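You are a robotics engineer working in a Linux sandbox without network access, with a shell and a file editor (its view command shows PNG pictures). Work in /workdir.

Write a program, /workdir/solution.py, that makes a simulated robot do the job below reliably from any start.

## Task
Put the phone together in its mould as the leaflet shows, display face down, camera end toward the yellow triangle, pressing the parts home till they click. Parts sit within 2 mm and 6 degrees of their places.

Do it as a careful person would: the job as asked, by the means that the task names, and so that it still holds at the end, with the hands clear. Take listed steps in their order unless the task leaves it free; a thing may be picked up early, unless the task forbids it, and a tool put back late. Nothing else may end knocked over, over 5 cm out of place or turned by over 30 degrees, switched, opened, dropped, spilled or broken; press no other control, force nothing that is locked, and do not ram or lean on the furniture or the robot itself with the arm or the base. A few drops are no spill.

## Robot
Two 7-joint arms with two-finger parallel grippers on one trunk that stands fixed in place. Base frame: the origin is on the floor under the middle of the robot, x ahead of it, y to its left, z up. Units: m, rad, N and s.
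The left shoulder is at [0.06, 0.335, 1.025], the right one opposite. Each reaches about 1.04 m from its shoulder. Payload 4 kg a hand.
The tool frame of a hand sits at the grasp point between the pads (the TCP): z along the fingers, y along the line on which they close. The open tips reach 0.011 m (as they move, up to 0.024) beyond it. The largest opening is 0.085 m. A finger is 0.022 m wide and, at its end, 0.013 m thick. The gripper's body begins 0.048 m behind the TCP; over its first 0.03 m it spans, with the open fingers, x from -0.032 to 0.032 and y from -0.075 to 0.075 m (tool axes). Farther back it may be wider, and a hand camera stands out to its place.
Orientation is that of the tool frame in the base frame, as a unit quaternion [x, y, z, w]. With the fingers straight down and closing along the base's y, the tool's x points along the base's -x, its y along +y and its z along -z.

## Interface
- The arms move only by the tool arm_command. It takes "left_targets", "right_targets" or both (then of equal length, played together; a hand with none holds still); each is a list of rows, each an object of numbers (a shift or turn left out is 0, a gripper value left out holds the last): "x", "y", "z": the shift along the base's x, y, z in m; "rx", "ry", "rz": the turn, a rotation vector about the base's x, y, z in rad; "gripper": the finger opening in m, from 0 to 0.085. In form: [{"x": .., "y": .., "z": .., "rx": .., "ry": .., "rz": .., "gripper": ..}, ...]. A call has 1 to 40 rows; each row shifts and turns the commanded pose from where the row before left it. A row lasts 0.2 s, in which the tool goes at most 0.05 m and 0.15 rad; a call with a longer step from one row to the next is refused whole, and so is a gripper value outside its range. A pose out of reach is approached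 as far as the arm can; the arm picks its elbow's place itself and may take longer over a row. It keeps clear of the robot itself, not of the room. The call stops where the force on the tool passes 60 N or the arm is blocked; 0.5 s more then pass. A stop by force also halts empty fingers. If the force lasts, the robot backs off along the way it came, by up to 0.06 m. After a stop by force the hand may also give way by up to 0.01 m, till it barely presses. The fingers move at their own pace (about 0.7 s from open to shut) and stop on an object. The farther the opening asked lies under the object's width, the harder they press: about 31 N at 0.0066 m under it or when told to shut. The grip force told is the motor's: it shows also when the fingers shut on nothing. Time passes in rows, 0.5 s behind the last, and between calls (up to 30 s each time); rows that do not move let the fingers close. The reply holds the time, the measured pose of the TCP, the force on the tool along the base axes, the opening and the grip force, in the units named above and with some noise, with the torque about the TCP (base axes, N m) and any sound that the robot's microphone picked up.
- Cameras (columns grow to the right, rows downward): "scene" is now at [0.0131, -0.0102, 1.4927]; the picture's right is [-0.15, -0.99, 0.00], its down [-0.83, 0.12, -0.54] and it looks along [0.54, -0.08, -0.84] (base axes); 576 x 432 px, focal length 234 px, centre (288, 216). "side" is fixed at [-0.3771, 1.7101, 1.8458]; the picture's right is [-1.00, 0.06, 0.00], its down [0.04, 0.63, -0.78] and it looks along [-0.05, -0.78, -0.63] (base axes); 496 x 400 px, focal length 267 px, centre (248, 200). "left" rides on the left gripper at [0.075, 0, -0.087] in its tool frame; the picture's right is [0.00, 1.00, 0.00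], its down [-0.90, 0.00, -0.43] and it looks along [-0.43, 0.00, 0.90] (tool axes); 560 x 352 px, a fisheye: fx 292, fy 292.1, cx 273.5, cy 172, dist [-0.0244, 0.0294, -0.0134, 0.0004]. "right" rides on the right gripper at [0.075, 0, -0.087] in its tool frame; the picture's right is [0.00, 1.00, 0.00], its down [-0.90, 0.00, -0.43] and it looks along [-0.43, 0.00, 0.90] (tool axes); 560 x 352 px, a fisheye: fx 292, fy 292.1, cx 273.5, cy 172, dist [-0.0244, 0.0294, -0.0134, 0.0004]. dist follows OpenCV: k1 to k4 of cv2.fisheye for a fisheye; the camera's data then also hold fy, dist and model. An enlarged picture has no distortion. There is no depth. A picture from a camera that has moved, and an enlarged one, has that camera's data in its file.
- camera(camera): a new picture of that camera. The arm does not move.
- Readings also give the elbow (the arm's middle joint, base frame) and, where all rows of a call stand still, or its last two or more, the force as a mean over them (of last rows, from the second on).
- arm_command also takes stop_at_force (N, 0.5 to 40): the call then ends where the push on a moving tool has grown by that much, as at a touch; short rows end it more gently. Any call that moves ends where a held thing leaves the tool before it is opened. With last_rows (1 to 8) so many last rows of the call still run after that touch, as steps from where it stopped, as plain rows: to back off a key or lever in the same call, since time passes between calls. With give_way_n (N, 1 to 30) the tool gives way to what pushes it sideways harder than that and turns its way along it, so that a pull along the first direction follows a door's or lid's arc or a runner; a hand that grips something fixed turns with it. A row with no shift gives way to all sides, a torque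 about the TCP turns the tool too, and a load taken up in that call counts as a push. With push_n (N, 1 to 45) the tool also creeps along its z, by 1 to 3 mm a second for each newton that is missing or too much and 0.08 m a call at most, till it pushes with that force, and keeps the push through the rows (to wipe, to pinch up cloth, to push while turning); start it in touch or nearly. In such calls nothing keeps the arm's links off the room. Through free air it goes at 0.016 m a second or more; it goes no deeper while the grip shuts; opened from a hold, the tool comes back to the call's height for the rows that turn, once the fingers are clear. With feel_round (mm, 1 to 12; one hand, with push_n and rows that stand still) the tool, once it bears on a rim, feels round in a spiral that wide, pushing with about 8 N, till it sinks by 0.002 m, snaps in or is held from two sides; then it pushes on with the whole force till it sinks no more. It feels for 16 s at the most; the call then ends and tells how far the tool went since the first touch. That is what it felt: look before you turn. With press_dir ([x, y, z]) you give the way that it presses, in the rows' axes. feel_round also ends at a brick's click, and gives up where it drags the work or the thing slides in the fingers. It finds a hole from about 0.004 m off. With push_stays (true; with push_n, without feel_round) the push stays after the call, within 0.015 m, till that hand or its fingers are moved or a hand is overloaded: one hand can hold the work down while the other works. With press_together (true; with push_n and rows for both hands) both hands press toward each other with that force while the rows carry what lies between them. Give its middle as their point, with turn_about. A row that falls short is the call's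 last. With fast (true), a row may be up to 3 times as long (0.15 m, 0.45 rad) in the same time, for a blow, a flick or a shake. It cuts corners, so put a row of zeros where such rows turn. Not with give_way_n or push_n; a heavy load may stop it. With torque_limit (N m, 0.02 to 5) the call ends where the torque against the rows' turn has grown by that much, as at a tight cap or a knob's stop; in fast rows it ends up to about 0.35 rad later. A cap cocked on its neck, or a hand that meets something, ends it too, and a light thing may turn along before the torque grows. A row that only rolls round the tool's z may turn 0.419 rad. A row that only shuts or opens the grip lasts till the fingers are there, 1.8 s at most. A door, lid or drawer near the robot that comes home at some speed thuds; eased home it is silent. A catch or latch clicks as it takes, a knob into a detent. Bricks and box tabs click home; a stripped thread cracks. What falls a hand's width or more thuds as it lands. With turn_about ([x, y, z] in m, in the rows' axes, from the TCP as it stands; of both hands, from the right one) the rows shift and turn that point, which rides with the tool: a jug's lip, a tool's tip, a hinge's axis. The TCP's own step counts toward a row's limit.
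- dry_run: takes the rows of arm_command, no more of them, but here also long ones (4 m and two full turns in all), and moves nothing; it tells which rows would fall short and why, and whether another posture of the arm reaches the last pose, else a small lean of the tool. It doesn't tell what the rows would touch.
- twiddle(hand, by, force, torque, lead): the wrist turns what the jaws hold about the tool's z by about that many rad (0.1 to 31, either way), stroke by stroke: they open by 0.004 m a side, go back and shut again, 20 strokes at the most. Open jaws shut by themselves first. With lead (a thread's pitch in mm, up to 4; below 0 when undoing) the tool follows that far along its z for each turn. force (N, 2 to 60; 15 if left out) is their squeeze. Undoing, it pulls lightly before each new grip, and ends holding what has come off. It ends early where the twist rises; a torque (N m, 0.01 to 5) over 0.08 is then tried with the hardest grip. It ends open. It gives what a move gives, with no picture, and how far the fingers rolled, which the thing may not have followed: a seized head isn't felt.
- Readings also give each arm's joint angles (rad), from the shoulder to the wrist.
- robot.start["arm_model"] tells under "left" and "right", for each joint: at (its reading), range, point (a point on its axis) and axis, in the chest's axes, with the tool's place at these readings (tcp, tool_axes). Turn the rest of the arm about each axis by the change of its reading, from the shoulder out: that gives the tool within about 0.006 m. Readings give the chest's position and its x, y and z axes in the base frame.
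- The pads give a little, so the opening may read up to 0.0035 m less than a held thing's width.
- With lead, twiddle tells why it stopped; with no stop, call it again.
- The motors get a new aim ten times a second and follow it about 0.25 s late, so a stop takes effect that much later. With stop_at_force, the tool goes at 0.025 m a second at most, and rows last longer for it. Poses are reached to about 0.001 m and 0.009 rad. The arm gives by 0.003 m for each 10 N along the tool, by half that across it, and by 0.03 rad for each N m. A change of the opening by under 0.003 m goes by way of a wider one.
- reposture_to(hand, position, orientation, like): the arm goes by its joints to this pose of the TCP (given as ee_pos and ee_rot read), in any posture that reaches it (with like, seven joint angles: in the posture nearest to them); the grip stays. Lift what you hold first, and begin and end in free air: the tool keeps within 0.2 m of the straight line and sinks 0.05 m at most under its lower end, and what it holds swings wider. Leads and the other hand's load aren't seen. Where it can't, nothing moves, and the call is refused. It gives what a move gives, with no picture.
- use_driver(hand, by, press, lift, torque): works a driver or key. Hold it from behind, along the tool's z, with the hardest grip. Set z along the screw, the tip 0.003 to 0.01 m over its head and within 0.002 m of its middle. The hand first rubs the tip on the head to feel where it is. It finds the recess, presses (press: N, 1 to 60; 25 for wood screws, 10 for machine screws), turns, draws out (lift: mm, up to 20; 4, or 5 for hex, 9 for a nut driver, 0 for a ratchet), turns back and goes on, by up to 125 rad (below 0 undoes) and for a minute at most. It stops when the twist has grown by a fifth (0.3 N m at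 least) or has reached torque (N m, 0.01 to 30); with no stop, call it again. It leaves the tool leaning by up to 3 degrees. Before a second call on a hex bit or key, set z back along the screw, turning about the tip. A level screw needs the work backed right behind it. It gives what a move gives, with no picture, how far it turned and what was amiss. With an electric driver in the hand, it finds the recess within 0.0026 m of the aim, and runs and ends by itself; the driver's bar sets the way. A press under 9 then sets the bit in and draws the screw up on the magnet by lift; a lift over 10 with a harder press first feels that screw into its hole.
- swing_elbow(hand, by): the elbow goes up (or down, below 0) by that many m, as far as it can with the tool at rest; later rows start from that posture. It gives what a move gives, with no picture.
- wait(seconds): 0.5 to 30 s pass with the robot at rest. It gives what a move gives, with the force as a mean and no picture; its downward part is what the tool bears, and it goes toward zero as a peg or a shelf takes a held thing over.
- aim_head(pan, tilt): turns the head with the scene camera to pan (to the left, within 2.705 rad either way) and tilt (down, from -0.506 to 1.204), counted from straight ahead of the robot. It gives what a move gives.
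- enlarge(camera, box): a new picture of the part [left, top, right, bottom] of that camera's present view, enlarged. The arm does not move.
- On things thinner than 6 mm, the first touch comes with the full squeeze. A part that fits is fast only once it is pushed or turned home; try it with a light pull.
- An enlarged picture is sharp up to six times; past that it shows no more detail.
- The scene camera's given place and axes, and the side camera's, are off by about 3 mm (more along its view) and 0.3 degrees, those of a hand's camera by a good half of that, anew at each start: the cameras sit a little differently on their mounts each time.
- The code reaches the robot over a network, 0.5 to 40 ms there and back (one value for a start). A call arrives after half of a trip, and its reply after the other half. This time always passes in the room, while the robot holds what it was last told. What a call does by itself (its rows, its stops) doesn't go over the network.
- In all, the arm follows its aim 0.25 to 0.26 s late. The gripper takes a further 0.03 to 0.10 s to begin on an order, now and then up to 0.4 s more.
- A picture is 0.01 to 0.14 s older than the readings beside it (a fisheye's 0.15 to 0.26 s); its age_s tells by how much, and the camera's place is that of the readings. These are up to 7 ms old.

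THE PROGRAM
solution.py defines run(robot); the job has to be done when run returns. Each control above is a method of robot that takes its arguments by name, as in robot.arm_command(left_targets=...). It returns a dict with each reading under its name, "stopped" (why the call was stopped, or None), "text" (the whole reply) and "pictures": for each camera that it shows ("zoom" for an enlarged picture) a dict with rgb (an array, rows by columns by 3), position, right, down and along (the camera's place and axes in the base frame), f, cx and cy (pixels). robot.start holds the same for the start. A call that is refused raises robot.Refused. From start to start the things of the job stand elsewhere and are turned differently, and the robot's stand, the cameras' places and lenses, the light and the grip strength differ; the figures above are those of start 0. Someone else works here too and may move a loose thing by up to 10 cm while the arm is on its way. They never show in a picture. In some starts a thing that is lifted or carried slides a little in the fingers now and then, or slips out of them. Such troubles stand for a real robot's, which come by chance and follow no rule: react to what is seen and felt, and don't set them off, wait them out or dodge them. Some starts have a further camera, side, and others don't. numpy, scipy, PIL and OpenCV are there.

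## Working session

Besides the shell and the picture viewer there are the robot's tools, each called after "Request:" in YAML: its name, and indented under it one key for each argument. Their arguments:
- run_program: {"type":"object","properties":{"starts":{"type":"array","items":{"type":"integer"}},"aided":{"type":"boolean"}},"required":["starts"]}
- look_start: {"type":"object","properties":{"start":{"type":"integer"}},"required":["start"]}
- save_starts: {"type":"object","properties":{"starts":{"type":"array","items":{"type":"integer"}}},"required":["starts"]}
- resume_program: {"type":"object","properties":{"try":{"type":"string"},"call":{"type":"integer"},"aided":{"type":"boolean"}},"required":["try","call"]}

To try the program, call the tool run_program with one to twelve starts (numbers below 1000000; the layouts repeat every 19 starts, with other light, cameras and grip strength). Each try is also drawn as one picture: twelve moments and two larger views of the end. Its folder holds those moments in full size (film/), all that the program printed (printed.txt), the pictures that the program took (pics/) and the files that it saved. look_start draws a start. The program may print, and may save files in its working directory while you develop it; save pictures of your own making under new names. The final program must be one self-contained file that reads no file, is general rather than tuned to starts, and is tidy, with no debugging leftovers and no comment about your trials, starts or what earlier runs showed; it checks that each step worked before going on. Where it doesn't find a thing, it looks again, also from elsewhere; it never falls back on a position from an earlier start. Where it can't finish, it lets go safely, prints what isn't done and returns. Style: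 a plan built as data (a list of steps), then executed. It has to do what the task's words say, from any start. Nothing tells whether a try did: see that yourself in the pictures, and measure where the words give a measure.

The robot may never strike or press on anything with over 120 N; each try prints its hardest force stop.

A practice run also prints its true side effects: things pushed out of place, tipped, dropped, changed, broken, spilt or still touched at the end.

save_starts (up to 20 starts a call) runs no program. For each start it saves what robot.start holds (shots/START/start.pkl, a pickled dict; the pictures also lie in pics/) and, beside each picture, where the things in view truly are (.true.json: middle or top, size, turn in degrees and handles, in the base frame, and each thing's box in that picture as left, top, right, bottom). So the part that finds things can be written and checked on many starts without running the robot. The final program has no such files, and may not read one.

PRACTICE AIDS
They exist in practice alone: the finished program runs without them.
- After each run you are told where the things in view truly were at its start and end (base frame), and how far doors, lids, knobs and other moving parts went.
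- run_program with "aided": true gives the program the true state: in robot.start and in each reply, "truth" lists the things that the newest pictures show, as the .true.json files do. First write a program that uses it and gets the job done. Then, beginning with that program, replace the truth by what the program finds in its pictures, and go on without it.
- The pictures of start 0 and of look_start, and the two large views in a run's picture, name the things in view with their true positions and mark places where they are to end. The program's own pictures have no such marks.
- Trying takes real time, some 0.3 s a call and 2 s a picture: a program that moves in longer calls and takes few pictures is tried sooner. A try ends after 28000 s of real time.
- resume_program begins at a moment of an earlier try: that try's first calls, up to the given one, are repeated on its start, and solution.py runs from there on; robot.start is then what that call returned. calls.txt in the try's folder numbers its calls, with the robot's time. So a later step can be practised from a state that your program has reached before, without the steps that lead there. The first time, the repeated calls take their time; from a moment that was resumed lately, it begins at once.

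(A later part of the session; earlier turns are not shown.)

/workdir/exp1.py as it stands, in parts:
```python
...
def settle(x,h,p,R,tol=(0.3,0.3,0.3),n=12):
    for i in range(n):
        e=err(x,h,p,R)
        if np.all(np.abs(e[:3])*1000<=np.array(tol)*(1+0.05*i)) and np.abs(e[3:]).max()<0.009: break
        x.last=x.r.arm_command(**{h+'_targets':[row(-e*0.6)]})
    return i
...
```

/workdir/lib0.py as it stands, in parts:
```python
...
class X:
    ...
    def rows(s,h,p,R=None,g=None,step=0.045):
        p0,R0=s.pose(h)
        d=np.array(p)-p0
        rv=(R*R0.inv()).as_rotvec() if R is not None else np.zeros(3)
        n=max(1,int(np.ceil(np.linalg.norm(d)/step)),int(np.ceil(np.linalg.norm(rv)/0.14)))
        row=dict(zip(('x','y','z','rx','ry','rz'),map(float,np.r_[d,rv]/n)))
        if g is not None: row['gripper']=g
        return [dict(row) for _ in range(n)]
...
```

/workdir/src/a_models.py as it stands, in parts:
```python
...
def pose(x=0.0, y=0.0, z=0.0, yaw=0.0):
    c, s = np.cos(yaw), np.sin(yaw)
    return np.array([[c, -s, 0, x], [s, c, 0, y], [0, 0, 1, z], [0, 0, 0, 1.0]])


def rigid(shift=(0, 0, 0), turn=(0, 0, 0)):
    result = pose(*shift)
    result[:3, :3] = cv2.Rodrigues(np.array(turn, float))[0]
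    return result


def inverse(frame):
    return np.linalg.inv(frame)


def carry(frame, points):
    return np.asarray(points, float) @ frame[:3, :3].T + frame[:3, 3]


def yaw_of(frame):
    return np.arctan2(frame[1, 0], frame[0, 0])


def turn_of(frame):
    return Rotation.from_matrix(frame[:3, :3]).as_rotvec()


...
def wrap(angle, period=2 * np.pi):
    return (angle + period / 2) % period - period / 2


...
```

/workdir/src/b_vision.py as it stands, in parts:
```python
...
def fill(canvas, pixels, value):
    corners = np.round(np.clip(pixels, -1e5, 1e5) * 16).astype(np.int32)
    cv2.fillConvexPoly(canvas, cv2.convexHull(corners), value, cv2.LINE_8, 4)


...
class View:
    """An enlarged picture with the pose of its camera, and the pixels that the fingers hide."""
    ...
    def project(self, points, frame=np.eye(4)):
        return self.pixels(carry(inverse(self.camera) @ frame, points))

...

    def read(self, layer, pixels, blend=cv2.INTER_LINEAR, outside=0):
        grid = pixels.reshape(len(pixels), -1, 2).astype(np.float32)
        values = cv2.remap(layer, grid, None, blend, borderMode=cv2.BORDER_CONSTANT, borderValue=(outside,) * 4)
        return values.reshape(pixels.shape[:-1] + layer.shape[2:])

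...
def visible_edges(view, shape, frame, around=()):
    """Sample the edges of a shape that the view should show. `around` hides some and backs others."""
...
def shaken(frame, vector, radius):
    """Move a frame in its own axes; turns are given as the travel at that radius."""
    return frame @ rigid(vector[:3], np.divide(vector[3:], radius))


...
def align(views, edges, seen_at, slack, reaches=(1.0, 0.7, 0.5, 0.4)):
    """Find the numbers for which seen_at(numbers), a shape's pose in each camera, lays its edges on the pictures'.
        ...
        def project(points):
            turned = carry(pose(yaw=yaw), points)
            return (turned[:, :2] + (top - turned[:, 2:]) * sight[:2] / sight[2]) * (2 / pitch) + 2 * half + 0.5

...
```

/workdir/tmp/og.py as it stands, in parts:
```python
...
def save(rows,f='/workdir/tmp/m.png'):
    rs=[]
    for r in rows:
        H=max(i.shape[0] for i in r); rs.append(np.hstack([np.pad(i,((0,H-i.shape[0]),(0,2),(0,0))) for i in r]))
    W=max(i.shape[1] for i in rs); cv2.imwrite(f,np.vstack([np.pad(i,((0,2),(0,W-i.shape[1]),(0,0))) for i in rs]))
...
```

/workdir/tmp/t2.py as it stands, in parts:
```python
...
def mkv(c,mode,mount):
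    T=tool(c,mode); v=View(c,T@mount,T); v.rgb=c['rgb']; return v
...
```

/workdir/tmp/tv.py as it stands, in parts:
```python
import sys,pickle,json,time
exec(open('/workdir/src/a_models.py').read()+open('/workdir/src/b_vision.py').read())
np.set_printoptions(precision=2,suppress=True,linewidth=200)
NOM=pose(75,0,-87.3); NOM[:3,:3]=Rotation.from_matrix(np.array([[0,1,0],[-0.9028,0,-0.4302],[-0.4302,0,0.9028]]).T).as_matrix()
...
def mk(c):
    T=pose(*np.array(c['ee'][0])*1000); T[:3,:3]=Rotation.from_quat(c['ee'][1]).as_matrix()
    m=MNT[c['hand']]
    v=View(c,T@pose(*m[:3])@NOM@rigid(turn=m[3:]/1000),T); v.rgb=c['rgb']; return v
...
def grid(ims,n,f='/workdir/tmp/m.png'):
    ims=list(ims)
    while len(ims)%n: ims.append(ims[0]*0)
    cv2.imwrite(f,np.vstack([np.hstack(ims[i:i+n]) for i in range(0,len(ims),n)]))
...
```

```bash
cd /workdir && cat tmp/overview.py; python3 - <<'E'
import json,numpy as np
A={}
for k in range(19):
    for f in ('scene','left','right','side'):
        try: T=json.load(open(f'shots/{k}/pics/000_{f}.true.json'))['things']
        except Exception as e: continue
        for t in T: A.setdefault(t['name'],{})[k]=t['centre'][:2]+[t['yaw']]
for n,v in A.items():
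    v=np.array(list(v.values())); print(f'{n:18s}',len(v),v.min(0),v.max(0))
E
ls runs/004_start0 runs/004_start0/pics runs/007_start0 | head -60
```

```text
import pickle, json, numpy as np, cv2
ims=[]
for i in range(19):
    s=pickle.load(open(f'shots/{i}/start.pkl','rb'))
    th={}
    for c in s['pictures']:
        for t in json.load(open(f'shots/{i}/pics/000_{c}.true.json'))['things']: th[t['name']]=t
    print(i, list(s['pictures']), 'L',s['left_ee_pos'],'R',s['right_ee_pos'], s['head pan, tilt'], s['chest position'], 'scene',s['pictures']['scene']['position'], s['pictures']['scene']['f'], s['pictures']['left']['f'], s['pictures']['left']['rgb'].shape)
    for n,t in th.items(): print('    ',n,t['centre'],t['size'],t['yaw'],t['foot_top_z'], {k:v for k,v in t.items() if k not in('name','centre','size','yaw','tilt','foot_top_z','box')})
    ims.append(s['pictures']['scene']['rgb'])
print([i.shape for i in ims])
for k in range(0,19,6):
    sub=ims[k:k+6]
    while len(sub)<6: sub.append(np.zeros_like(ims[0]))
    m=np.vstack([np.hstack(sub[:3]),np.hstack(sub[3:])])
    cv2.imwrite(f'tmp/ov{k}.png',m[:,:,::-1])
cleaned display    19 [ 3.75e-01  7.80e-02 -1.01e+02] [  0.58    0.304 -86.   ]
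earpiece           19 [  0.362  -0.322 -93.   ] [  0.535  -0.107 -82.   ]
selfie camera      19 [  0.41   -0.315 -93.   ] [  0.583  -0.108 -82.   ]
vibration motor    16 [  0.457  -0.308 -93.   ] [  0.631  -0.11  -82.   ]
middle frame       19 [ 3.74e-01 -1.10e-02 -1.00e+02] [  0.574   0.214 -86.   ]
main board         19 [ 4.85e-01  7.10e-02 -1.01e+02] [  0.689   0.302 -86.   ]
board cover        19 [ 4.84e-01 -1.80e-02 -1.01e+02] [  0.684   0.212 -86.   ]
small battery      19 [ 5.59e-01  6.70e-02 -1.00e+02] [  0.763   0.301 -86.   ]
link cable         19 [ 5.58e-01 -2.30e-02 -1.00e+02] [  0.758   0.211 -86.   ]
phone back         19 [  0.41   -0.226 -93.   ] [ 5.71e-01 -1.80e-02 -8.20e+01]
charging board     19 [  0.53   -0.196 -93.   ] [ 6.89e-01 -8.00e-03 -8.20e+01]
main camera        19 [  0.527  -0.254 -93.   ] [ 6.94e-01 -6.60e-02 -8.20e+01]
wide camera        17 [  0.525  -0.311 -93.   ] [  0.7    -0.124 -82.   ]
loudspeaker        18 [  0.594  -0.187 -93.   ] [ 7.53e-01 -1.00e-02 -8.20e+01]
port cover         19 [  0.591  -0.245 -93.   ] [ 7.58e-01 -6.80e-02 -8.20e+01]
lens cover         19 [  0.589  -0.302 -93.   ] [  0.763  -0.126 -82.   ]
spacer sleeve      3 [  0.415   0.24  -90.   ] [  0.541   0.34  -90.   ]
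large parts board  1 [  0.588   0.153 -87.   ] [  0.588   0.153 -87.   ]
small parts board  1 [  0.549  -0.107 -91.   ] [  0.549  -0.107 -91.   ]
runs/004_start0:
calls.txt
film
film.png
leaf01.png
leaf02.png
leaf03.png
leaf04.png
leaf05.png
leaf06.png
leaf07.png
leaf08.png
leaf09.png
leaf10.png
leaf11.png
leaf12.png
leaf13.png
leaf14.png
pics
printed.txt
solution.py

runs/004_start0/pics:
000_left.json
000_left.png
000_right.json
000_right.png
000_scene.json
000_scene.png
000_side.json
000_side.png
004_right.json
004_right.png
005_zoom.json
005_zoom.png
007_right.json
007_right.png
008_zoom.json
008_zoom.png
010_right.json
010_right.png
011_zoom.json
011_zoom.png
013_right.json
013_right.png
014_zoom.json
014_zoom.png
016_right.json
016_right.png
017_zoom.json
017_zoom.png
019_right.json
019_right.png
020_zoom.json
020_zoom.png
023_right.json
023_right.png
024_zoom.json
024_zoom.png
026_right.json
```

View /workdir/tmp/ov6.png

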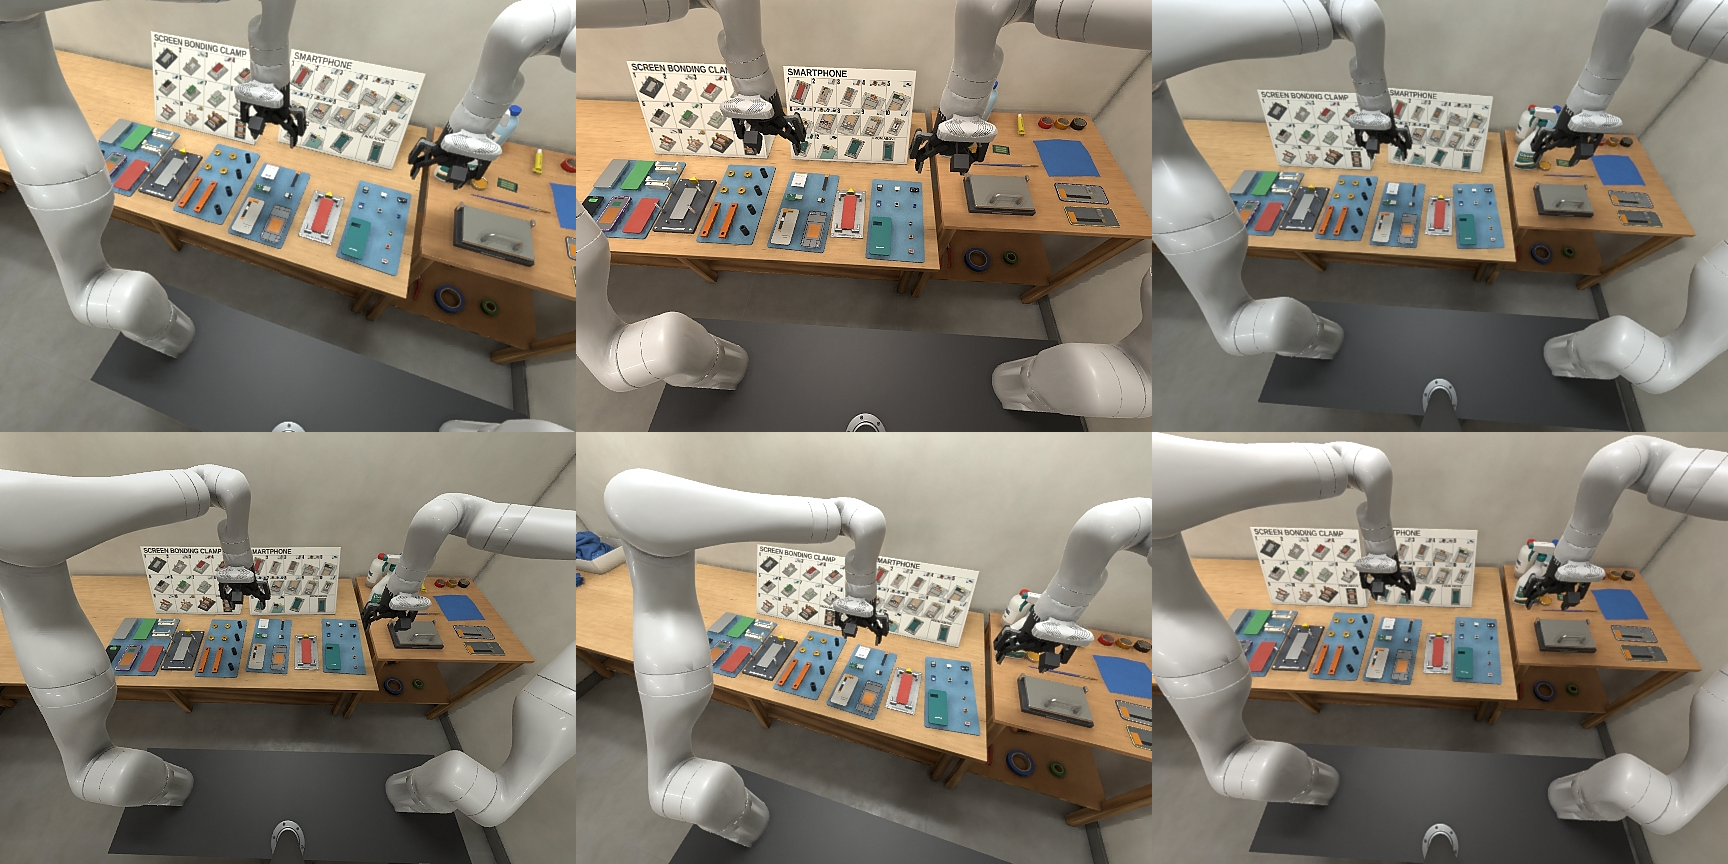

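```bash
cd /workdir && cut -c1-150 runs/009_start0/printed.txt | head -80
cat > tmp/t3.py <<'E'
exec(open('/workdir/tmp/tv.py').read().split("if __name__")[0])
S=pickle.load(open('runs/008_start0/save.pkl','rb')); S.update(pickle.load(open('runs/009_start0/save.pkl','rb')))
def reach(w): return 24.4-56.2+np.sqrt(56.2**2-(w/2-6)**2)
ims=[]
for n in ['fing_left_0.085','fing_left_0.06','fing_left_0.025','fing_left_0','fing_right_0.01','display_held','frame_touch','earpiece_held']:
    v=mk(S[n]); w=S[n]['w']*1000; im=np.ascontiguousarray(v.rgb[:,:,::-1]).copy()
    for s in(-1,1):
        for (hw,t,z0,z1) in ((11,7.5,0,40),(11.5,15,5,45)):
            P=np.array(list(itertools.product((-hw,hw),(s*w/2,s*(w/2+t)),(reach(w)-z0,reach(w)-z1))))
            px=v.project(P,v.tool); cv2.polylines(im,[cv2.convexHull(px.astype(np.int32))],True,(0,255,0),1)
    ims.append(cv2.resize(im[::-1,::-1],(480,480)))
grid(ims,4)
E
python3 tmp/t3.py
```

```text
display
  settle 2
  gripped: m=(-189.2,-67.1) tip=-7.1 w=59.9 gf=30.1 F=[0.0, -0.3, 0.2] []
  lifted: m=(-189.0,-66.6) tip=22.8 w=59.9 gf=30.2 F=[-0.1, 0.7, -0.1] []
  settle 4
  over: m=(-0.3,0.4) tip=1.7 w=59.9 gf=29.8 F=[-0.7, 0.6, -0.4] []
  touch: m=(-0.1,0.5) tip=-2.0 w=59.9 gf=30.2 F=[0.1, 0.2, 0.8] ['stopped in row 10 (left hand): the force on the tool changed by as muc']
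  push: m=(-0.1,0.5) tip=-1.9 w=59.9 gf=29.8 F=[-0.6, -0.5, 1.1] []
  push: m=(0.3,0.6) tip=-2.1 w=59.9 gf=30.0 F=[0.6, 2.7, 2.1] []
  push: m=(0.3,0.6) tip=-2.1 w=59.9 gf=30.1 F=[-0.3, 1.7, 4.8] []
  push: m=(0.3,0.6) tip=-2.1 w=59.9 gf=30.2 F=[0.3, 2.2, 4.2] []
  push: m=(0.2,0.6) tip=-2.2 w=59.9 gf=29.9 F=[-1.2, 2.1, 5.4] []
  push: m=(0.2,0.6) tip=-2.2 w=59.9 gf=30.3 F=[-1.4, 2.7, 7.9] []
  push: m=(0.2,0.6) tip=-2.3 w=59.9 gf=30.1 F=[-1.7, 3.1, 8.3] []
  push: m=(0.2,0.6) tip=-2.3 w=59.9 gf=30.8 F=[-1.4, 3.6, 10.0] []
  eased: m=(0.2,0.6) tip=-2.2 w=59.9 gf=30.0 F=[-0.6, 0.7, 3.6] []
  open: m=(0.2,0.4) tip=-1.6 w=62.6 gf=0.1 F=[-0.2, -0.9, 0.5] []
  up: m=(0.8,0.2) tip=26.1 w=62.6 gf=0.0 F=[-0.1, 0.0, -0.2] []
   [('cleaned display', [0.505, -0.015, 0.759], -90.0, 0, [0.758, 0.76])]
frame
  settle 4
  gripped: m=(-99.1,-65.9) tip=-5.0 w=59.0 gf=17.9 F=[0.7, -0.5, -0.2] []
  lifted: m=(-98.9,-65.5) tip=25.8 w=59.0 gf=18.3 F=[-0.1, 0.1, -0.1] []
  settle 8
  over: m=(-0.3,0.3) tip=6.1 w=59.0 gf=18.2 F=[-0.3, -0.6, -0.6] []
  touch: m=(0.0,0.8) tip=3.4 w=59.0 gf=18.5 F=[-0.4, -0.3, 0.5] ['stopped in row 10 (left hand): the force on the tool changed by as muc']
  push: m=(0.0,0.8) tip=3.2 w=59.0 gf=17.6 F=[0.0, 0.0, 3.3] []
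  push: m=(0.0,0.8) tip=3.1 w=59.0 gf=18.1 F=[-0.2, 0.7, 2.6] []
  push: m=(0.0,0.8) tip=3.1 w=59.0 gf=17.8 F=[-1.2, 2.4, 5.2] []
  push: m=(0.0,0.8) tip=3.0 w=59.0 gf=18.0 F=[-1.6, 3.3, 6.4] []
  push: m=(-0.1,0.8) tip=2.9 w=59.0 gf=18.1 F=[-1.4, 2.2, 5.1] []
  push: m=(0.1,0.3) tip=2.1 w=59.2 gf=18.4 F=[-2.5, 1.3, 7.2] ['heard: snap']
  push: m=(0.1,0.3) tip=2.1 w=59.2 gf=18.4 F=[-2.5, 2.0, 7.6] []
  push: m=(0.1,0.3) tip=2.1 w=59.2 gf=18.3 F=[-1.6, 1.8, 7.8] []
  eased: m=(0.1,0.3) tip=2.1 w=59.2 gf=18.1 F=[-1.8, 1.1, 7.0] []
  open: m=(0.0,0.2) tip=3.0 w=63.0 gf=0.0 F=[0.2, 0.1, 0.2] []
  up: m=(1.2,0.5) tip=31.5 w=63.0 gf=0.2 F=[0.9, 0.1, -0.6] []
   [('middle frame', [0.505, -0.015, 0.762], -90.0, 0, [0.76, 0.764])]
selfie
  settle 3
  gripped: m=(207.5,-35.6) tip=-0.8 w=0.0 gf=22.1 F=[0.8, -1.3, 3.8] []
  lifted: m=(207.0,-37.1) tip=4.9 w=2.2 gf=0.1 F=[-0.4, 0.8, -0.1] ['stopped in row 3 (right hand): the held thing left the tool; the comma']
  settle 5
  over: m=(14.6,56.3) tip=9.8 w=2.2 gf=0.0 F=[0.6, -0.6, -0.6] []
  touch: m=(14.9,56.6) tip=5.6 w=0.1 gf=3.0 F=[0.6, -0.5, 0.7] ['stopped in row 10 (right hand): the force on the tool changed by as mu']
  push: m=(14.9,56.6) tip=5.6 w=0.1 gf=2.9 F=[0.6, -0.1, -0.4] []
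  push: m=(14.8,56.6) tip=5.4 w=0.1 gf=2.8 F=[-0.5, 0.1, 1.9] []
  push: m=(14.8,56.5) tip=5.3 w=0.1 gf=2.6 F=[0.2, 0.0, 3.2] []
  push: m=(14.7,56.4) tip=5.3 w=0.1 gf=2.5 F=[-0.7, -0.4, 3.9] []
  push: m=(14.6,56.5) tip=5.3 w=0.1 gf=3.0 F=[-0.1, -0.4, 4.2] []
  push: m=(14.5,56.5) tip=5.2 w=0.1 gf=2.4 F=[0.6, -0.5, 4.8] []
  push: m=(14.2,56.3) tip=4.9 w=0.1 gf=2.8 F=[-1.0, -0.6, 7.2] []
  push: m=(14.2,56.3) tip=5.0 w=0.1 gf=2.8 F=[0.2, -0.7, 8.2] []
  eased: m=(14.3,56.2) tip=5.0 w=0.1 gf=2.7 F=[0.6, 0.0, 5.4] []
  open: m=(14.2,56.3) tip=5.6 w=12.7 gf=0.3 F=[0.4, 1.3, 0.9] []
  up: m=(15.6,56.9) tip=32.2 w=12.7 gf=0.1 F=[0.4, 0.0, -0.5] []
   []
earpiece
  settle 11
  gripped: m=(204.8,-83.4) tip=-3.2 w=10.4 gf=22.5 F=[-0.2, 0.0, 0.2] []
  lifted: m=(204.6,-84.4) tip=27.0 w=10.4 gf=22.3 F=[0.6, 0.0, -0.5] []
  settle 7
  over: m=(-3.4,56.0) tip=8.8 w=10.4 gf=22.6 F=[0.6, -0.2, -0.5] []
  touch: m=(-3.5,56.3) tip=6.4 w=10.4 gf=22.6 F=[-0.1, -0.1, 0.9] ['stopped in row 9 (right hand): the force on the tool changed by as muc']
  push: m=(-3.5,56.3) tip=6.4 w=10.4 gf=22.7 F=[0.2, 0.4, 0.4] []
  push: m=(-3.5,56.4) tip=6.3 w=10.1 gf=22.7 F=[-1.2, 0.0, 2.2] []
  push: m=(-3.6,56.2) tip=6.3 w=10.1 gf=22.5 F=[0.6, -0.5, 4.3] []
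  push: m=(-3.8,56.0) tip=6.3 w=10.1 gf=23.1 F=[0.1, -0.7, 4.0] []
  push: m=(-4.0,55.8) tip=6.4 w=10.1 gf=22.7 F=[-0.4, -0.3, 6.3] []
  push: m=(-4.3,56.0) tip=6.3 w=10.1 gf=22.5 F=[-1.8, -1.4, 7.1] []
  push: m=(-4.8,56.8) tip=6.0 w=10.1 gf=22.3 F=[-1.5, -1.5, 9.1] []
  push: m=(-4.9,57.0) tip=6.0 w=10.1 gf=22.5 F=[-2.1, -1.1, 9.0] []
  eased: m=(-4.9,57.1) tip=6.1 w=10.1 gf=22.7 F=[-0.6, 0.4, 4.3] []
  open: m=(-4.8,57.0) tip=6.2 w=12.9 gf=0.1 F=[0.1, 0.6, -0.2] []
  up: m=(-4.0,56.4) tip=33.3 w=12.9 gf=0.0 F=[0.8, 0.6, 0.5] []
   [('earpiece', [0.562, -0.014, 0.765], -90.0, 8, [0.762, 0.768])]
board
  settle 7
  gripped: m=(-190.3,43.1) tip=-4.6 w=52.2 gf=16.6 F=[0.0, 0.4, 3.3] []
  lifted: m=(-189.9,42.5) tip=7.3 w=45.8 gf=0.1 F=[-0.6, 0.3, 1.5] ['stopped in row 4 (left hand): the held thing left the tool; the comman']
```

View /workdir/tmp/m.png

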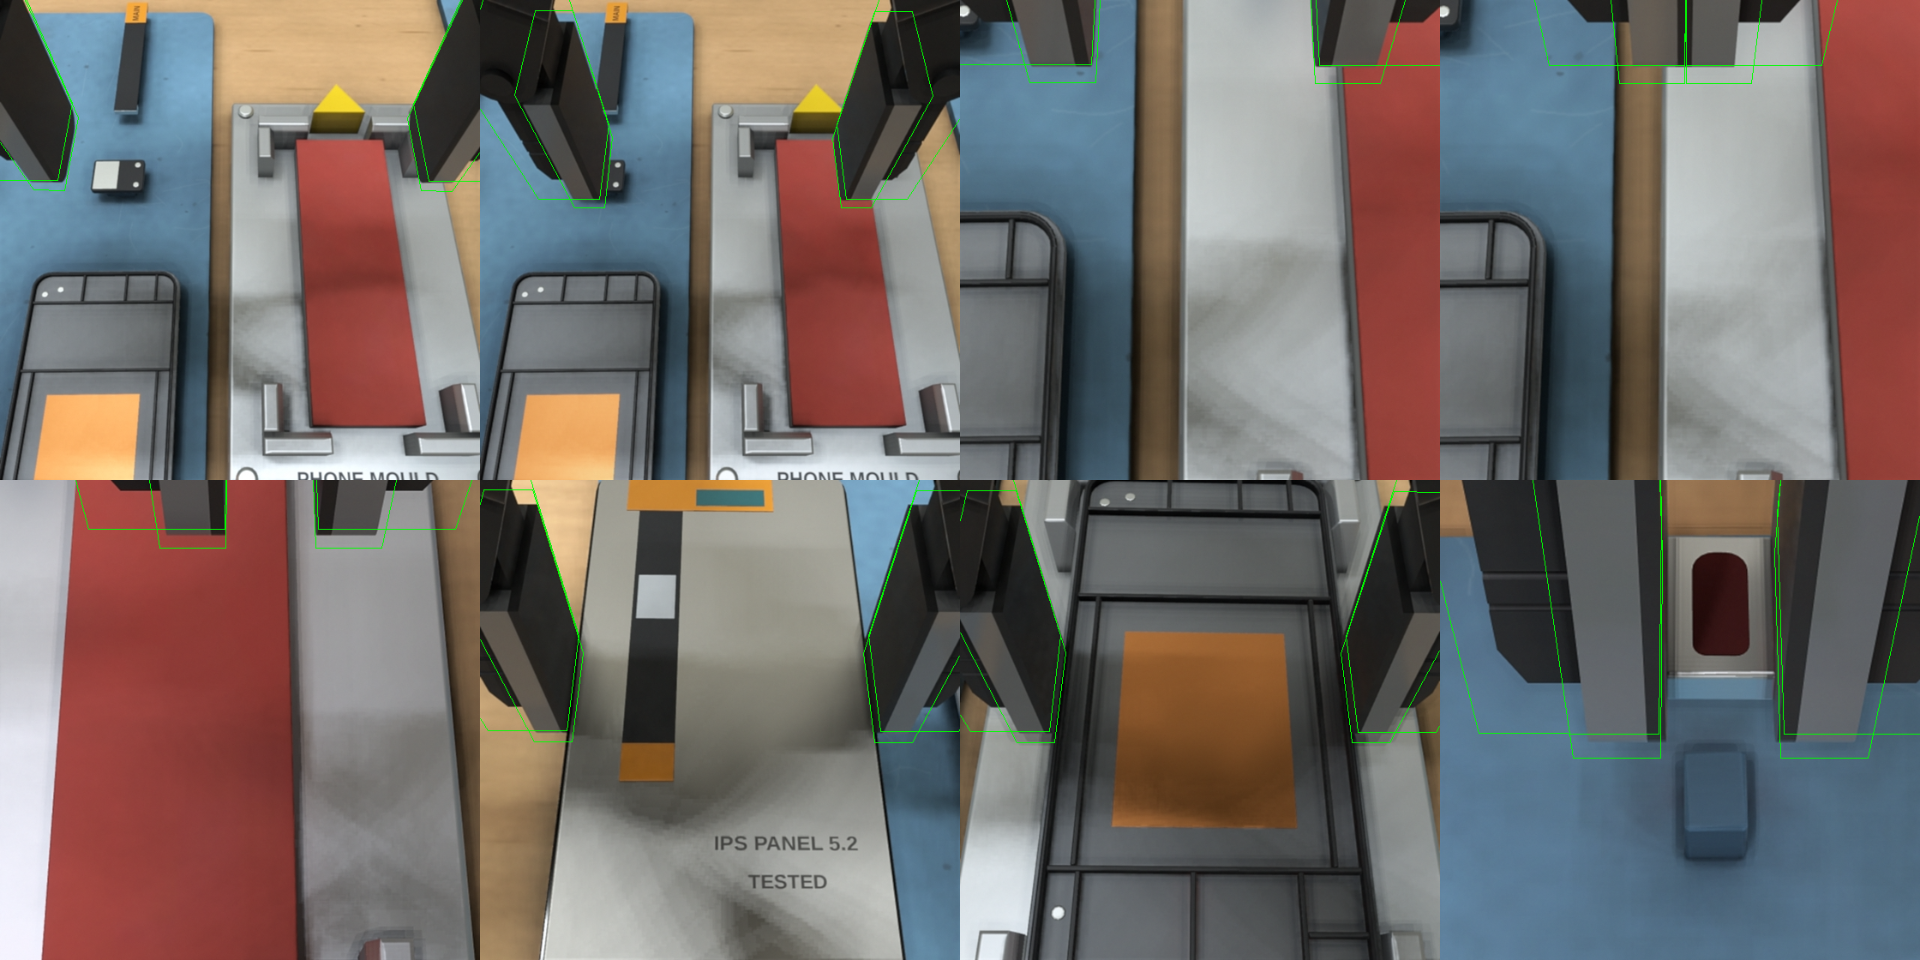

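```bash
cd /workdir && df -h . | tail -1; python3 - <<'E'
import pickle,numpy as np
from scipy.spatial.transform import Rotation as R
np.set_printoptions(precision=3,suppress=True,linewidth=200)
for i in range(0,19,2):
    s=pickle.load(open(f'shots/{i}/start.pkl','rb'))
    for h in ('left',):
        c=s['pictures'][h]; Q=R.from_quat(s[h+'_ee_rot'])
        print(i,Q.inv().apply(np.array(c['position'])-s[h+'_ee_pos'])*1000,Q.inv().apply(c['along']),c['f'],c['cx'],c['cy'],c['rgb'].shape,s['pictures']['scene']['f'],s['pictures']['scene']['rgb'].shape,s['pictures']['scene']['position'],s['chest position'],s['right_joint angles'],s['left_joint angles'])
print([k for k in s]); print(s['arm_model']['left'] if 'arm_model' in s else None)
E
```

```text
/dev/vda        252G  1.7G   80G   3% /
0 [ 73.9  -0.6 -87.3] [-0.43   0.001  0.903] 292.0 273.5 172.0 (352, 560, 3) 233.9 (432, 576, 3) [ 0.013 -0.01   1.493] [0.0, 0.0001, 1.0249] [0.564, 0.562, 0.96, 1.482, -0.466, 1.339, -2.71] [0.051, 0.52, -0.492, 1.401, 0.248, 1.281, 2.585]
2 [ 75.1   1.7 -87.4] [-0.43  -0.001  0.903] 292.0 273.5 172.0 (352, 560, 3) 261.0 (432, 576, 3) [ 0.025 -0.006  1.509] [0.0001, -0.0001, 1.0246] [-0.84, 0.634, -1.546, 1.581, 0.634, 1.546, 2.423] [0.106, 0.328, -0.524, 1.429, 0.164, 1.428, 2.512]
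4 [ 76.2   1.5 -87.4] [-0.432  0.     0.902] 292.0 273.5 172.0 (352, 560, 3) 267.3 (432, 576, 3) [ 0.014 -0.013  1.495] [-0.0, -0.0001, 1.0248] [0.283, 0.572, 0.881, 1.438, -0.443, 1.339, -2.52] [0.433, 0.677, -0.316, 0.834, 0.195, 1.653, 2.477]
6 [ 73.5  -0.5 -87.4] [-0.432 -0.     0.902] 292.0 273.5 172.0 (352, 560, 3) 290.6 (432, 576, 3) [0.01  0.023 1.493] [-0.0001, 0.0001, 1.0249] [-0.042, 0.586, -0.712, 1.37, 0.379, 1.323, 2.464] [-0.216, 0.429, -0.677, 1.478, 0.272, 1.33, 2.66]
8 [ 76.9  -0.1 -87.5] [-0.43  -0.001  0.903] 292.0 273.5 172.0 (352, 560, 3) 231.2 (432, 576, 3) [0.014 0.004 1.493] [0.0, 0.0, 1.0247] [-0.602, 0.548, -1.297, 1.424, 0.525, 1.555, 2.484] [-0.178, 0.531, -0.826, 1.354, 0.386, 1.419, 2.506]
10 [ 75.125   1.6   -87.65 ] [-0.429 -0.     0.903] 292.0 273.5 172.0 (352, 560, 3) 258.5 (432, 576, 3) [0.02  0.023 1.506] [-0.0002, -0.0001, 1.0248] [-0.387, 0.565, -1.096, 1.403, 0.499, 1.47, 2.449] [-0.134, 0.548, -0.761, 1.417, 0.38, 1.325, 2.498]
12 [ 76.7   0.3 -87.4] [-0.429 -0.001  0.903] 292.0 273.5 172.0 (352, 560, 3) 230.8 (432, 576, 3) [ 0.02  -0.003  1.501] [0.0001, -0.0, 1.0248] [0.531, 0.478, 1.152, 1.396, -0.435, 1.539, -2.552] [0.016, 0.578, -0.677, 1.276, 0.354, 1.407, 2.473]
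14 [ 75.3  -1.1 -87.6] [-0.429 -0.     0.903] 292.0 273.5 172.0 (352, 560, 3) 293.1 (432, 576, 3) [0.015 0.01  1.495] [0.0001, -0.0003, 1.0247] [-0.129, 0.326, -0.764, 1.524, 0.229, 1.382, 2.489] [-0.044, 0.195, -0.49, 1.545, 0.093, 1.426, 2.688]
16 [ 76.1  -0.5 -87.4] [-0.431  0.     0.902] 292.0 273.5 172.0 (352, 560, 3) 258.3 (432, 576, 3) [0.018 0.004 1.498] [-0.0001, 0.0001, 1.0249] [-0.681, 0.6, -1.4, 1.503, 0.592, 1.531, 2.431] [-0.091, 0.501, -0.597, 1.504, 0.29, 1.227, 2.595]
18 [ 74.1   1.1 -87.7] [-0.431 -0.001  0.902] 292.0 273.5 172.0 (352, 560, 3) 243.1 (432, 576, 3) [0.014 0.004 1.493] [0.0, 0.0001, 1.0248] [-0.337, 0.606, -0.927, 1.433, 0.485, 1.344, 2.529] [-0.082, 0.265, -0.642, 1.492, 0.159, 1.435, 2.578]
['stopped', 'text', 'time_s', 'left_ee_pos', 'left_ee_rot', 'left_ft_force', 'left_torque', 'left_grip_width', 'left_finger_force', 'left_joint angles', 'left_elbow', 'right_ee_pos', 'right_ee_rot', 'right_ft_force', 'right_torque', 'right_grip_width', 'right_finger_force', 'right_joint angles', 'right_elbow', 'chest position', 'chest axes', 'head pan, tilt', 'pictures', 'arm_model']
{'at': [-0.08255, 0.26599, -0.64176, 1.49313, 0.15935, 1.43536, 2.57803], 'range': [[-3.05433, 3.05433], [-2.19911, 2.19911], [-3.05433, 3.05433], [0.03491, 2.53073], [-3.05433, 3.05433], [-2.04204, 2.04204], [-3.05433, 3.05433]], 'point': [[0.06, 0.33, -0.1284], [0.0596, 0.3354, 0.0], [0.1141, 0.3463, 0.203], [0.166, 0.3454, 0.407], [0.3373, 0.2297, 0.3798], [0.4259, 0.1735, 0.3655], [0.4259, 0.1733, 0.1981]], 'axis': [[0.0, 0.0, -1.0], [-0.0825, 0.9966, 0.0], [0.2619, 0.0217, 0.9648], [0.5095, 0.846, -0.1573], [0.8375, -0.5295, -0.135], [0.5343, 0.8453, 0.0], [0.0, -0.0001, -1.0]], 'slides': [False, False, False, False, False, False, False], 'tcp': [0.4259, 0.1733, 0.056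], 'tool_axes': [[-1.0, 0.0001, 0.0], [0.0001, 1.0, -0.0001], [0.0, -0.0001, -1.0]]}
```

```bash
cd /workdir && cat > src/c_arm.py <<'E'
# ------------------------------------------------------------------ the hands

DOWNWARD = np.array([[0, -1, 0, 0], [-1, 0, 0, 0], [0, 0, -1, 0], [0, 0, 0, 1.0]])
MOUNT = pose(75, 0, -87.3) @ rigid(turn=(0, -0.4447, 0)) @ pose(yaw=np.pi / 2)
POSTURE = np.array([0.3, 0.56, -0.8, 1.48, 0.4, 1.3, 2.5])
PAD_WIDTH, PAD_DEPTH = 22, 8


class Trouble(Exception):
    """A step did not work and may be tried again."""


def tip_reach(opening):
    """How far the fingertips stand beyond the tool's origin."""
    return np.sqrt(56.2 ** 2 - (opening / 2 - 6) ** 2) - 31.8


def upright(frame, opening):
    """The tool's pose for which the fingertips, closing along a frame's x, stand on its origin."""
    return frame @ pose(z=tip_reach(opening)) @ DOWNWARD


def raised(frame, height):
    return pose(z=height) @ frame


def camera_pose(picture):
    frame = pose(*np.multiply(picture["position"], 1000))
    frame[:3, :3] = Rotation.from_matrix(np.column_stack([picture[k] for k in ("right", "down", "along")])).as_matrix()
    return frame


def as_row(shift=(0, 0, 0), turn=(0, 0, 0), opening=None):
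    row = dict(zip(("x", "y", "z", "rx", "ry", "rz"), map(float, (*np.divide(shift, 1000), *turn))))
    return row if opening is None else {**row, "gripper": float(np.clip(opening, 0, 85)) / 1000}


class Hand:
    """One arm with its gripper and camera."""

    def __init__(self, robot, name):
        self.robot, self.name, self.side = robot, name, 1 if name == "left" else -1
        self.readings, self.lens = robot.start, robot.start["pictures"][name]
        self.mount, self.snaps = MOUNT, 0

    def reading(self, key):
        return np.array(self.readings[f"{self.name}_{key}"], float)

    @property
    def tool(self):
        frame = pose(*self.reading("ee_pos") * 1000)
        frame[:3, :3] = Rotation.from_quat(self.reading("ee_rot")).as_matrix()
        return frame

    @property
    def opening(self):
        return float(self.reading("grip_width")) * 1000

    @property
    def tips(self):
        return carry(self.tool, (0, 0, tip_reach(self.opening)))

    def heading(self, tool):
        """A tool's turn about the vertical, counted within the range of this wrist."""
        middle = self.side * np.radians(95)
        return middle + wrap(np.arctan2(-tool[0, 1], tool[1, 1]) - middle)

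    def send(self, rows, **options):
        """Play rows. Gives whether they ran to their end."""
        self.readings = self.robot.arm_command(**{self.name + "_targets": rows}, **options)
        heard = [line for line in self.readings["text"].splitlines() if line.startswith("heard")]
        self.snaps += any(sound in line for line in heard for sound in ("snap", "click"))
        stopped = self.readings["stopped"]
        if stopped and "left the tool" in stopped:
            raise Trouble("it slipped out of the fingers")
        return not stopped

    def grip(self, opening):
        self.send([as_row(opening=opening)])

    def rows_to(self, target, stride, opening=None):
        tool = self.tool
        shift, swing = target[:3, 3] - tool[:3, 3], self.heading(target) - self.heading(tool)
        lean = turn_of(target @ inverse(pose(yaw=swing) @ tool))
        count = int(min(40, np.ceil(max(np.linalg.norm(shift) / stride, (abs(swing) + np.linalg.norm(lean)) / 0.14, 1))))
        return [as_row(shift / count, carry(pose(yaw=swing * (k + 0.5) / count - swing), lean / count) + (0, 0, swing / count),
                       opening) for k in range(count)]

    def move(self, target, opening=None, stride=45):
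        if abs(self.heading(target) - self.heading(self.tool)) > 4:
            self.move(self.tool @ pose(yaw=np.sign(self.heading(self.tool) - self.heading(target)) * 2))
        if not self.send(self.rows_to(target, stride, opening)):
            raise Trouble("the arm was stopped on its way")

    def feel(self, target, stride, force=4):
        """Move slowly till the target or a touch. Gives whether it got there."""
        return self.send(self.rows_to(target, stride), stop_at_force=force)

    def travel(self, target, level, opening=None, stride=45):
        """Rise till the tips are at `level`, cross over and come down on the target."""
        if self.tips[2] < level - 3:
            self.move(raised(self.tool, level - self.tips[2]), stride=10)
        short = max(level - carry(target, (0, 0, tip_reach(0)))[2], 0)
        self.move(raised(target, short), opening, stride)
        if np.linalg.norm(self.tool[:3, 3] - raised(target, short)[:3, 3]) > 12:
            raise Trouble("the arm does not reach there")
        if short > 3:
            self.feel(target, 4)

    def load(self, shift=(0, 0, 0), turn=(0, 0, 0)):
        """Take one small step and give the upward force on the tool after it."""
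        self.send([as_row(shift, turn)] + [as_row()] * 3)
        return self.reading("ft_force")[2]

    def miss(self, target):
        point = (0, 0, tip_reach(self.opening))
        return carry(target, point) - carry(self.tool, point), turn_of(target @ inverse(self.tool))

    def settle(self, target, within=0.2, twist=0.006, force=np.inf):
        """Creep onto a pose in small corrections, sideways before down. Gives whether it did so without that push."""
        rest = self.load() if force < np.inf else 0
        for attempt in range(45):
            shift, turn = self.miss(target)
            ease = 1 + attempt / 20
            lined_up = np.abs(shift[:2]).max() < within * ease and abs(turn[2]) < twist * ease
            if lined_up and abs(shift[2]) < max(within, 0.2) * ease:
                return True
            sink = np.clip(0.7 * shift[2], -0.8 if lined_up else -0.2, 2)
            if self.load((*0.6 * shift[:2], sink), 0.5 * turn) - rest > force:
                return False
        return False

    def bear(self, force, depth, step=1.2):
        """Push straight down, holding the line, till that force, a snap or that depth. Gives the force."""
        line, snaps, rest, push = self.tool, self.snaps, self.load(), 0
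        while push < force and self.snaps == snaps and self.miss(line)[0][2] < depth:
            shift, turn = self.miss(line)
            push = self.load((*0.7 * shift[:2], -step), 0.4 * turn) - rest
        return push

    def look(self, points):
        """An enlarged picture that takes in these points."""
        self.send([as_row()])
        tool = self.tool
        seen = carry(inverse(tool @ self.mount), points)
        off = np.hypot(seen[:, 0], seen[:, 1])[:, None] + 1e-9
        pixels = self.lens["f"] * np.arctan2(off, seen[:, 2:]) * seen[:, :2] / off + (self.lens["cx"], self.lens["cy"])
        size = np.array(self.lens["rgb"].shape[1::-1])
        half = int(np.clip(np.ptp(pixels, axis=0).max() / 2 + 4, 47, size.min() / 2 - 1))
        middle = np.clip((pixels.min(0) + pixels.max(0)) / 2, half, size - half).astype(int)
        reply = self.robot.enlarge(camera=self.name, box=[int(v) for v in (*(middle - half), *(middle + half))])
        view = View(reply["pictures"]["zoom"], tool @ self.mount, tool)
        for sign, (half_width, near, far, back) in itertools.product((-1, 1), ((11, 0, 8, 0), (12, 0, 18, 8), (20, 14, 60, 16))):
            view.hide(list(itertools.product((-half_width, half_width), sign * (self.opening / 2 + np.array([near, far])),
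                                             tip_reach(self.opening) - np.array([back, back + 42]))), tool)
        return view

    def park(self):
        self.travel(upright(pose(410, 410 * self.side, 980, -np.pi / 2), 0), min(self.tips[2] + 80, 980))

    def unwind(self):
        """Take the posture from which the wrist can turn toward the middle."""
        if self.reading("joint angles")[6] < 0:
            self.move(raised(self.tool, 80))
            self.readings = self.robot.reposture_to(
                hand=self.name, position=(self.tool[:3, 3] / 1000).tolist(), orientation=[0, 1, 0, 0],
                like=(POSTURE * (self.side, 1, 1, 1, 1, 1, 1)).tolist())


E
python3 - <<'E'
s=open('/workdir/src/b_vision.py').read()
s=s.replace('''    def read(self, layer''','''    def hide(self, points, frame):
        fill(self.hidden, self.project(points, frame), 1)

    def read(self, layer''')
open('/workdir/src/b_vision.py','w').write(s)
E
cat > tmp/t4.py <<'E'
exec(open('/workdir/tmp/t2.py').read().split('\nif __name__')[0]+'\n'+open('/workdir/src/c_arm.py').read())
print(MOUNT-NOM)
rng=np.random.default_rng(0)
def calib2(cs,M,mount):
    sh=SHAPES['mould']
    for reaches in ((5,4,3,2),(2,1.5,1),(1,0.7,0.5,0.4)):
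        V=[mkv(c,'quat',mount) for c in cs]
        E=[visible_edges(v,sh,M) for v in V]
        x,s=align(V,E,lambda x:[inverse(shaken(v.camera,x[:6],150))@shaken(M,(x[6],x[7],0,0,0,x[8]),70) for v in V],[1.5,1.5,1.5,.6,.6,.6,5,5,5],reaches)
        mount=shaken(mount,x[:6],150); M=shaken(M,(x[6],x[7],0,0,0,x[8]),70)
    return mount,M,s
for h in ('left','right'):
  for sub in (range(12),(0,2,5),(0,2,5,7),(0,2,5,7),(0,2,5,7),(0,2,5,7),(0,2,5,10),(0,2,5,8),(0,2,5,7,9)):
    m0=NOM@rigid(rng.normal(0,1,3),rng.normal(0,0.003,3))
    mount,M,s=calib2([S[f'mould_{h}_{k}'] for k in sub],pose(505+rng.normal(0,2),-15+rng.normal(0,2),758,-np.pi/2+rng.normal(0,0.01)),m0)
    d=inverse(NOM)@mount
    print(h,len(sub),'M',M[:3,3],np.round(np.degrees(yaw_of(M)),2),'mount',d[:3,3],turn_of(d)*1000,'s %.2f'%s,'tip seen',carry(inverse(mount),(0,0,24)))
E
python3 tmp/t4.py
```

```text
[[ 0.  0. -0.  0.]
 [ 0.  0.  0.  0.]
 [ 0. -0. -0.  0.]
 [ 0.  0.  0.  0.]]
left 12 M [505.01 -15.25 758.  ] -90.0 mount [0.51 1.55 0.49] [-3.97 -1.85 -1.76] s 0.83 tip seen [ -0.3   17.75 132.32]
left 3 M [504.87 -15.49 758.  ] -90.05 mount [0.15 1.63 0.35] [-2.59 -1.03 -0.95] s 0.91 tip seen [ -0.03  17.86 132.43]
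left 4 M [504.89 -15.46 758.  ] -90.06 mount [0.22 1.74 0.33] [-2.23 -1.24 -0.79] s 0.88 tip seen [ -0.07  17.8  132.45]
left 4 M [504.9  -15.46 758.  ] -90.06 mount [0.22 1.73 0.34] [-2.26 -1.25 -0.83] s 0.88 tip seen [ -0.07  17.8  132.44]
left 4 M [504.89 -15.46 758.  ] -90.06 mount [0.22 1.74 0.33] [-2.22 -1.23 -0.78] s 0.88 tip seen [ -0.07  17.8  132.45]
left 4 M [504.9  -15.46 758.  ] -90.06 mount [0.22 1.74 0.33] [-2.22 -1.23 -0.77] s 0.88 tip seen [ -0.07  17.8  132.45]
left 4 M [504.87 -15.42 758.  ] -90.04 mount [0.25 1.78 0.25] [-1.97 -1.16 -1.07] s 0.89 tip seen [ -0.11  17.79 132.52]
left 4 M [505.08 -15.36 758.  ] -89.95 mount [0.52 1.53 0.52] [-3.75 -2.18 -2.46] s 0.91 tip seen [ -0.27  17.8  132.28]
left 5 M [504.97 -15.15 758.  ] -90.03 mount [0.65 2.07 0.19] [-1.58 -1.6  -2.13] s 0.82 tip seen [ -0.48  17.55 132.58]
right 12 M [504.91 -15.1  758.  ] -89.97 mount [2.26 0.63 0.97] [-1.2   7.37 -0.83] s 0.86 tip seen [ -3.25  19.04 131.77]
right 3 M [504.75 -15.12 758.  ] -89.81 mount [2.38 0.08 0.91] [-3.64  7.12 -3.18] s 0.89 tip seen [ -3.38  19.26 131.88]
right 4 M [504.8  -15.21 758.  ] -89.92 mount [2.   0.55 0.86] [-1.86  8.43 -0.94] s 0.87 tip seen [ -3.13  19.03 131.89]
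right 4 M [504.8  -15.22 758.  ] -89.92 mount [2.   0.54 0.86] [-1.89  8.43 -0.93] s 0.87 tip seen [ -3.13  19.03 131.89]
right 4 M [504.8  -15.21 758.  ] -89.92 mount [2.   0.55 0.86] [-1.84  8.44 -0.94] s 0.87 tip seen [ -3.13  19.03 131.9 ]
right 4 M [500.53 -11.19 758.  ] -90.37 mount [-6.43 -0.19 -2.22] [11.29  3.08  5.04] s 0.39 tip seen [  6.12  21.51 134.75]
right 4 M [504.77 -15.17 758.  ] -89.81 mount [2.42 0.33 0.92] [-2.63  6.68 -3.86] s 0.89 tip seen [ -3.37  19.14 131.85]
right 4 M [504.81 -15.1  758.  ] -89.73 mount [2.61 0.16 0.95] [-3.42  6.23 -5.36] s 0.91 tip seen [ -3.53  19.2  131.84]
right 5 M [504.81 -15.17 758.  ] -89.92 mount [2.05 0.4  0.9 ] [-2.43  8.43 -0.89] s 0.86 tip seen [ -3.18  19.1  131.86]
```

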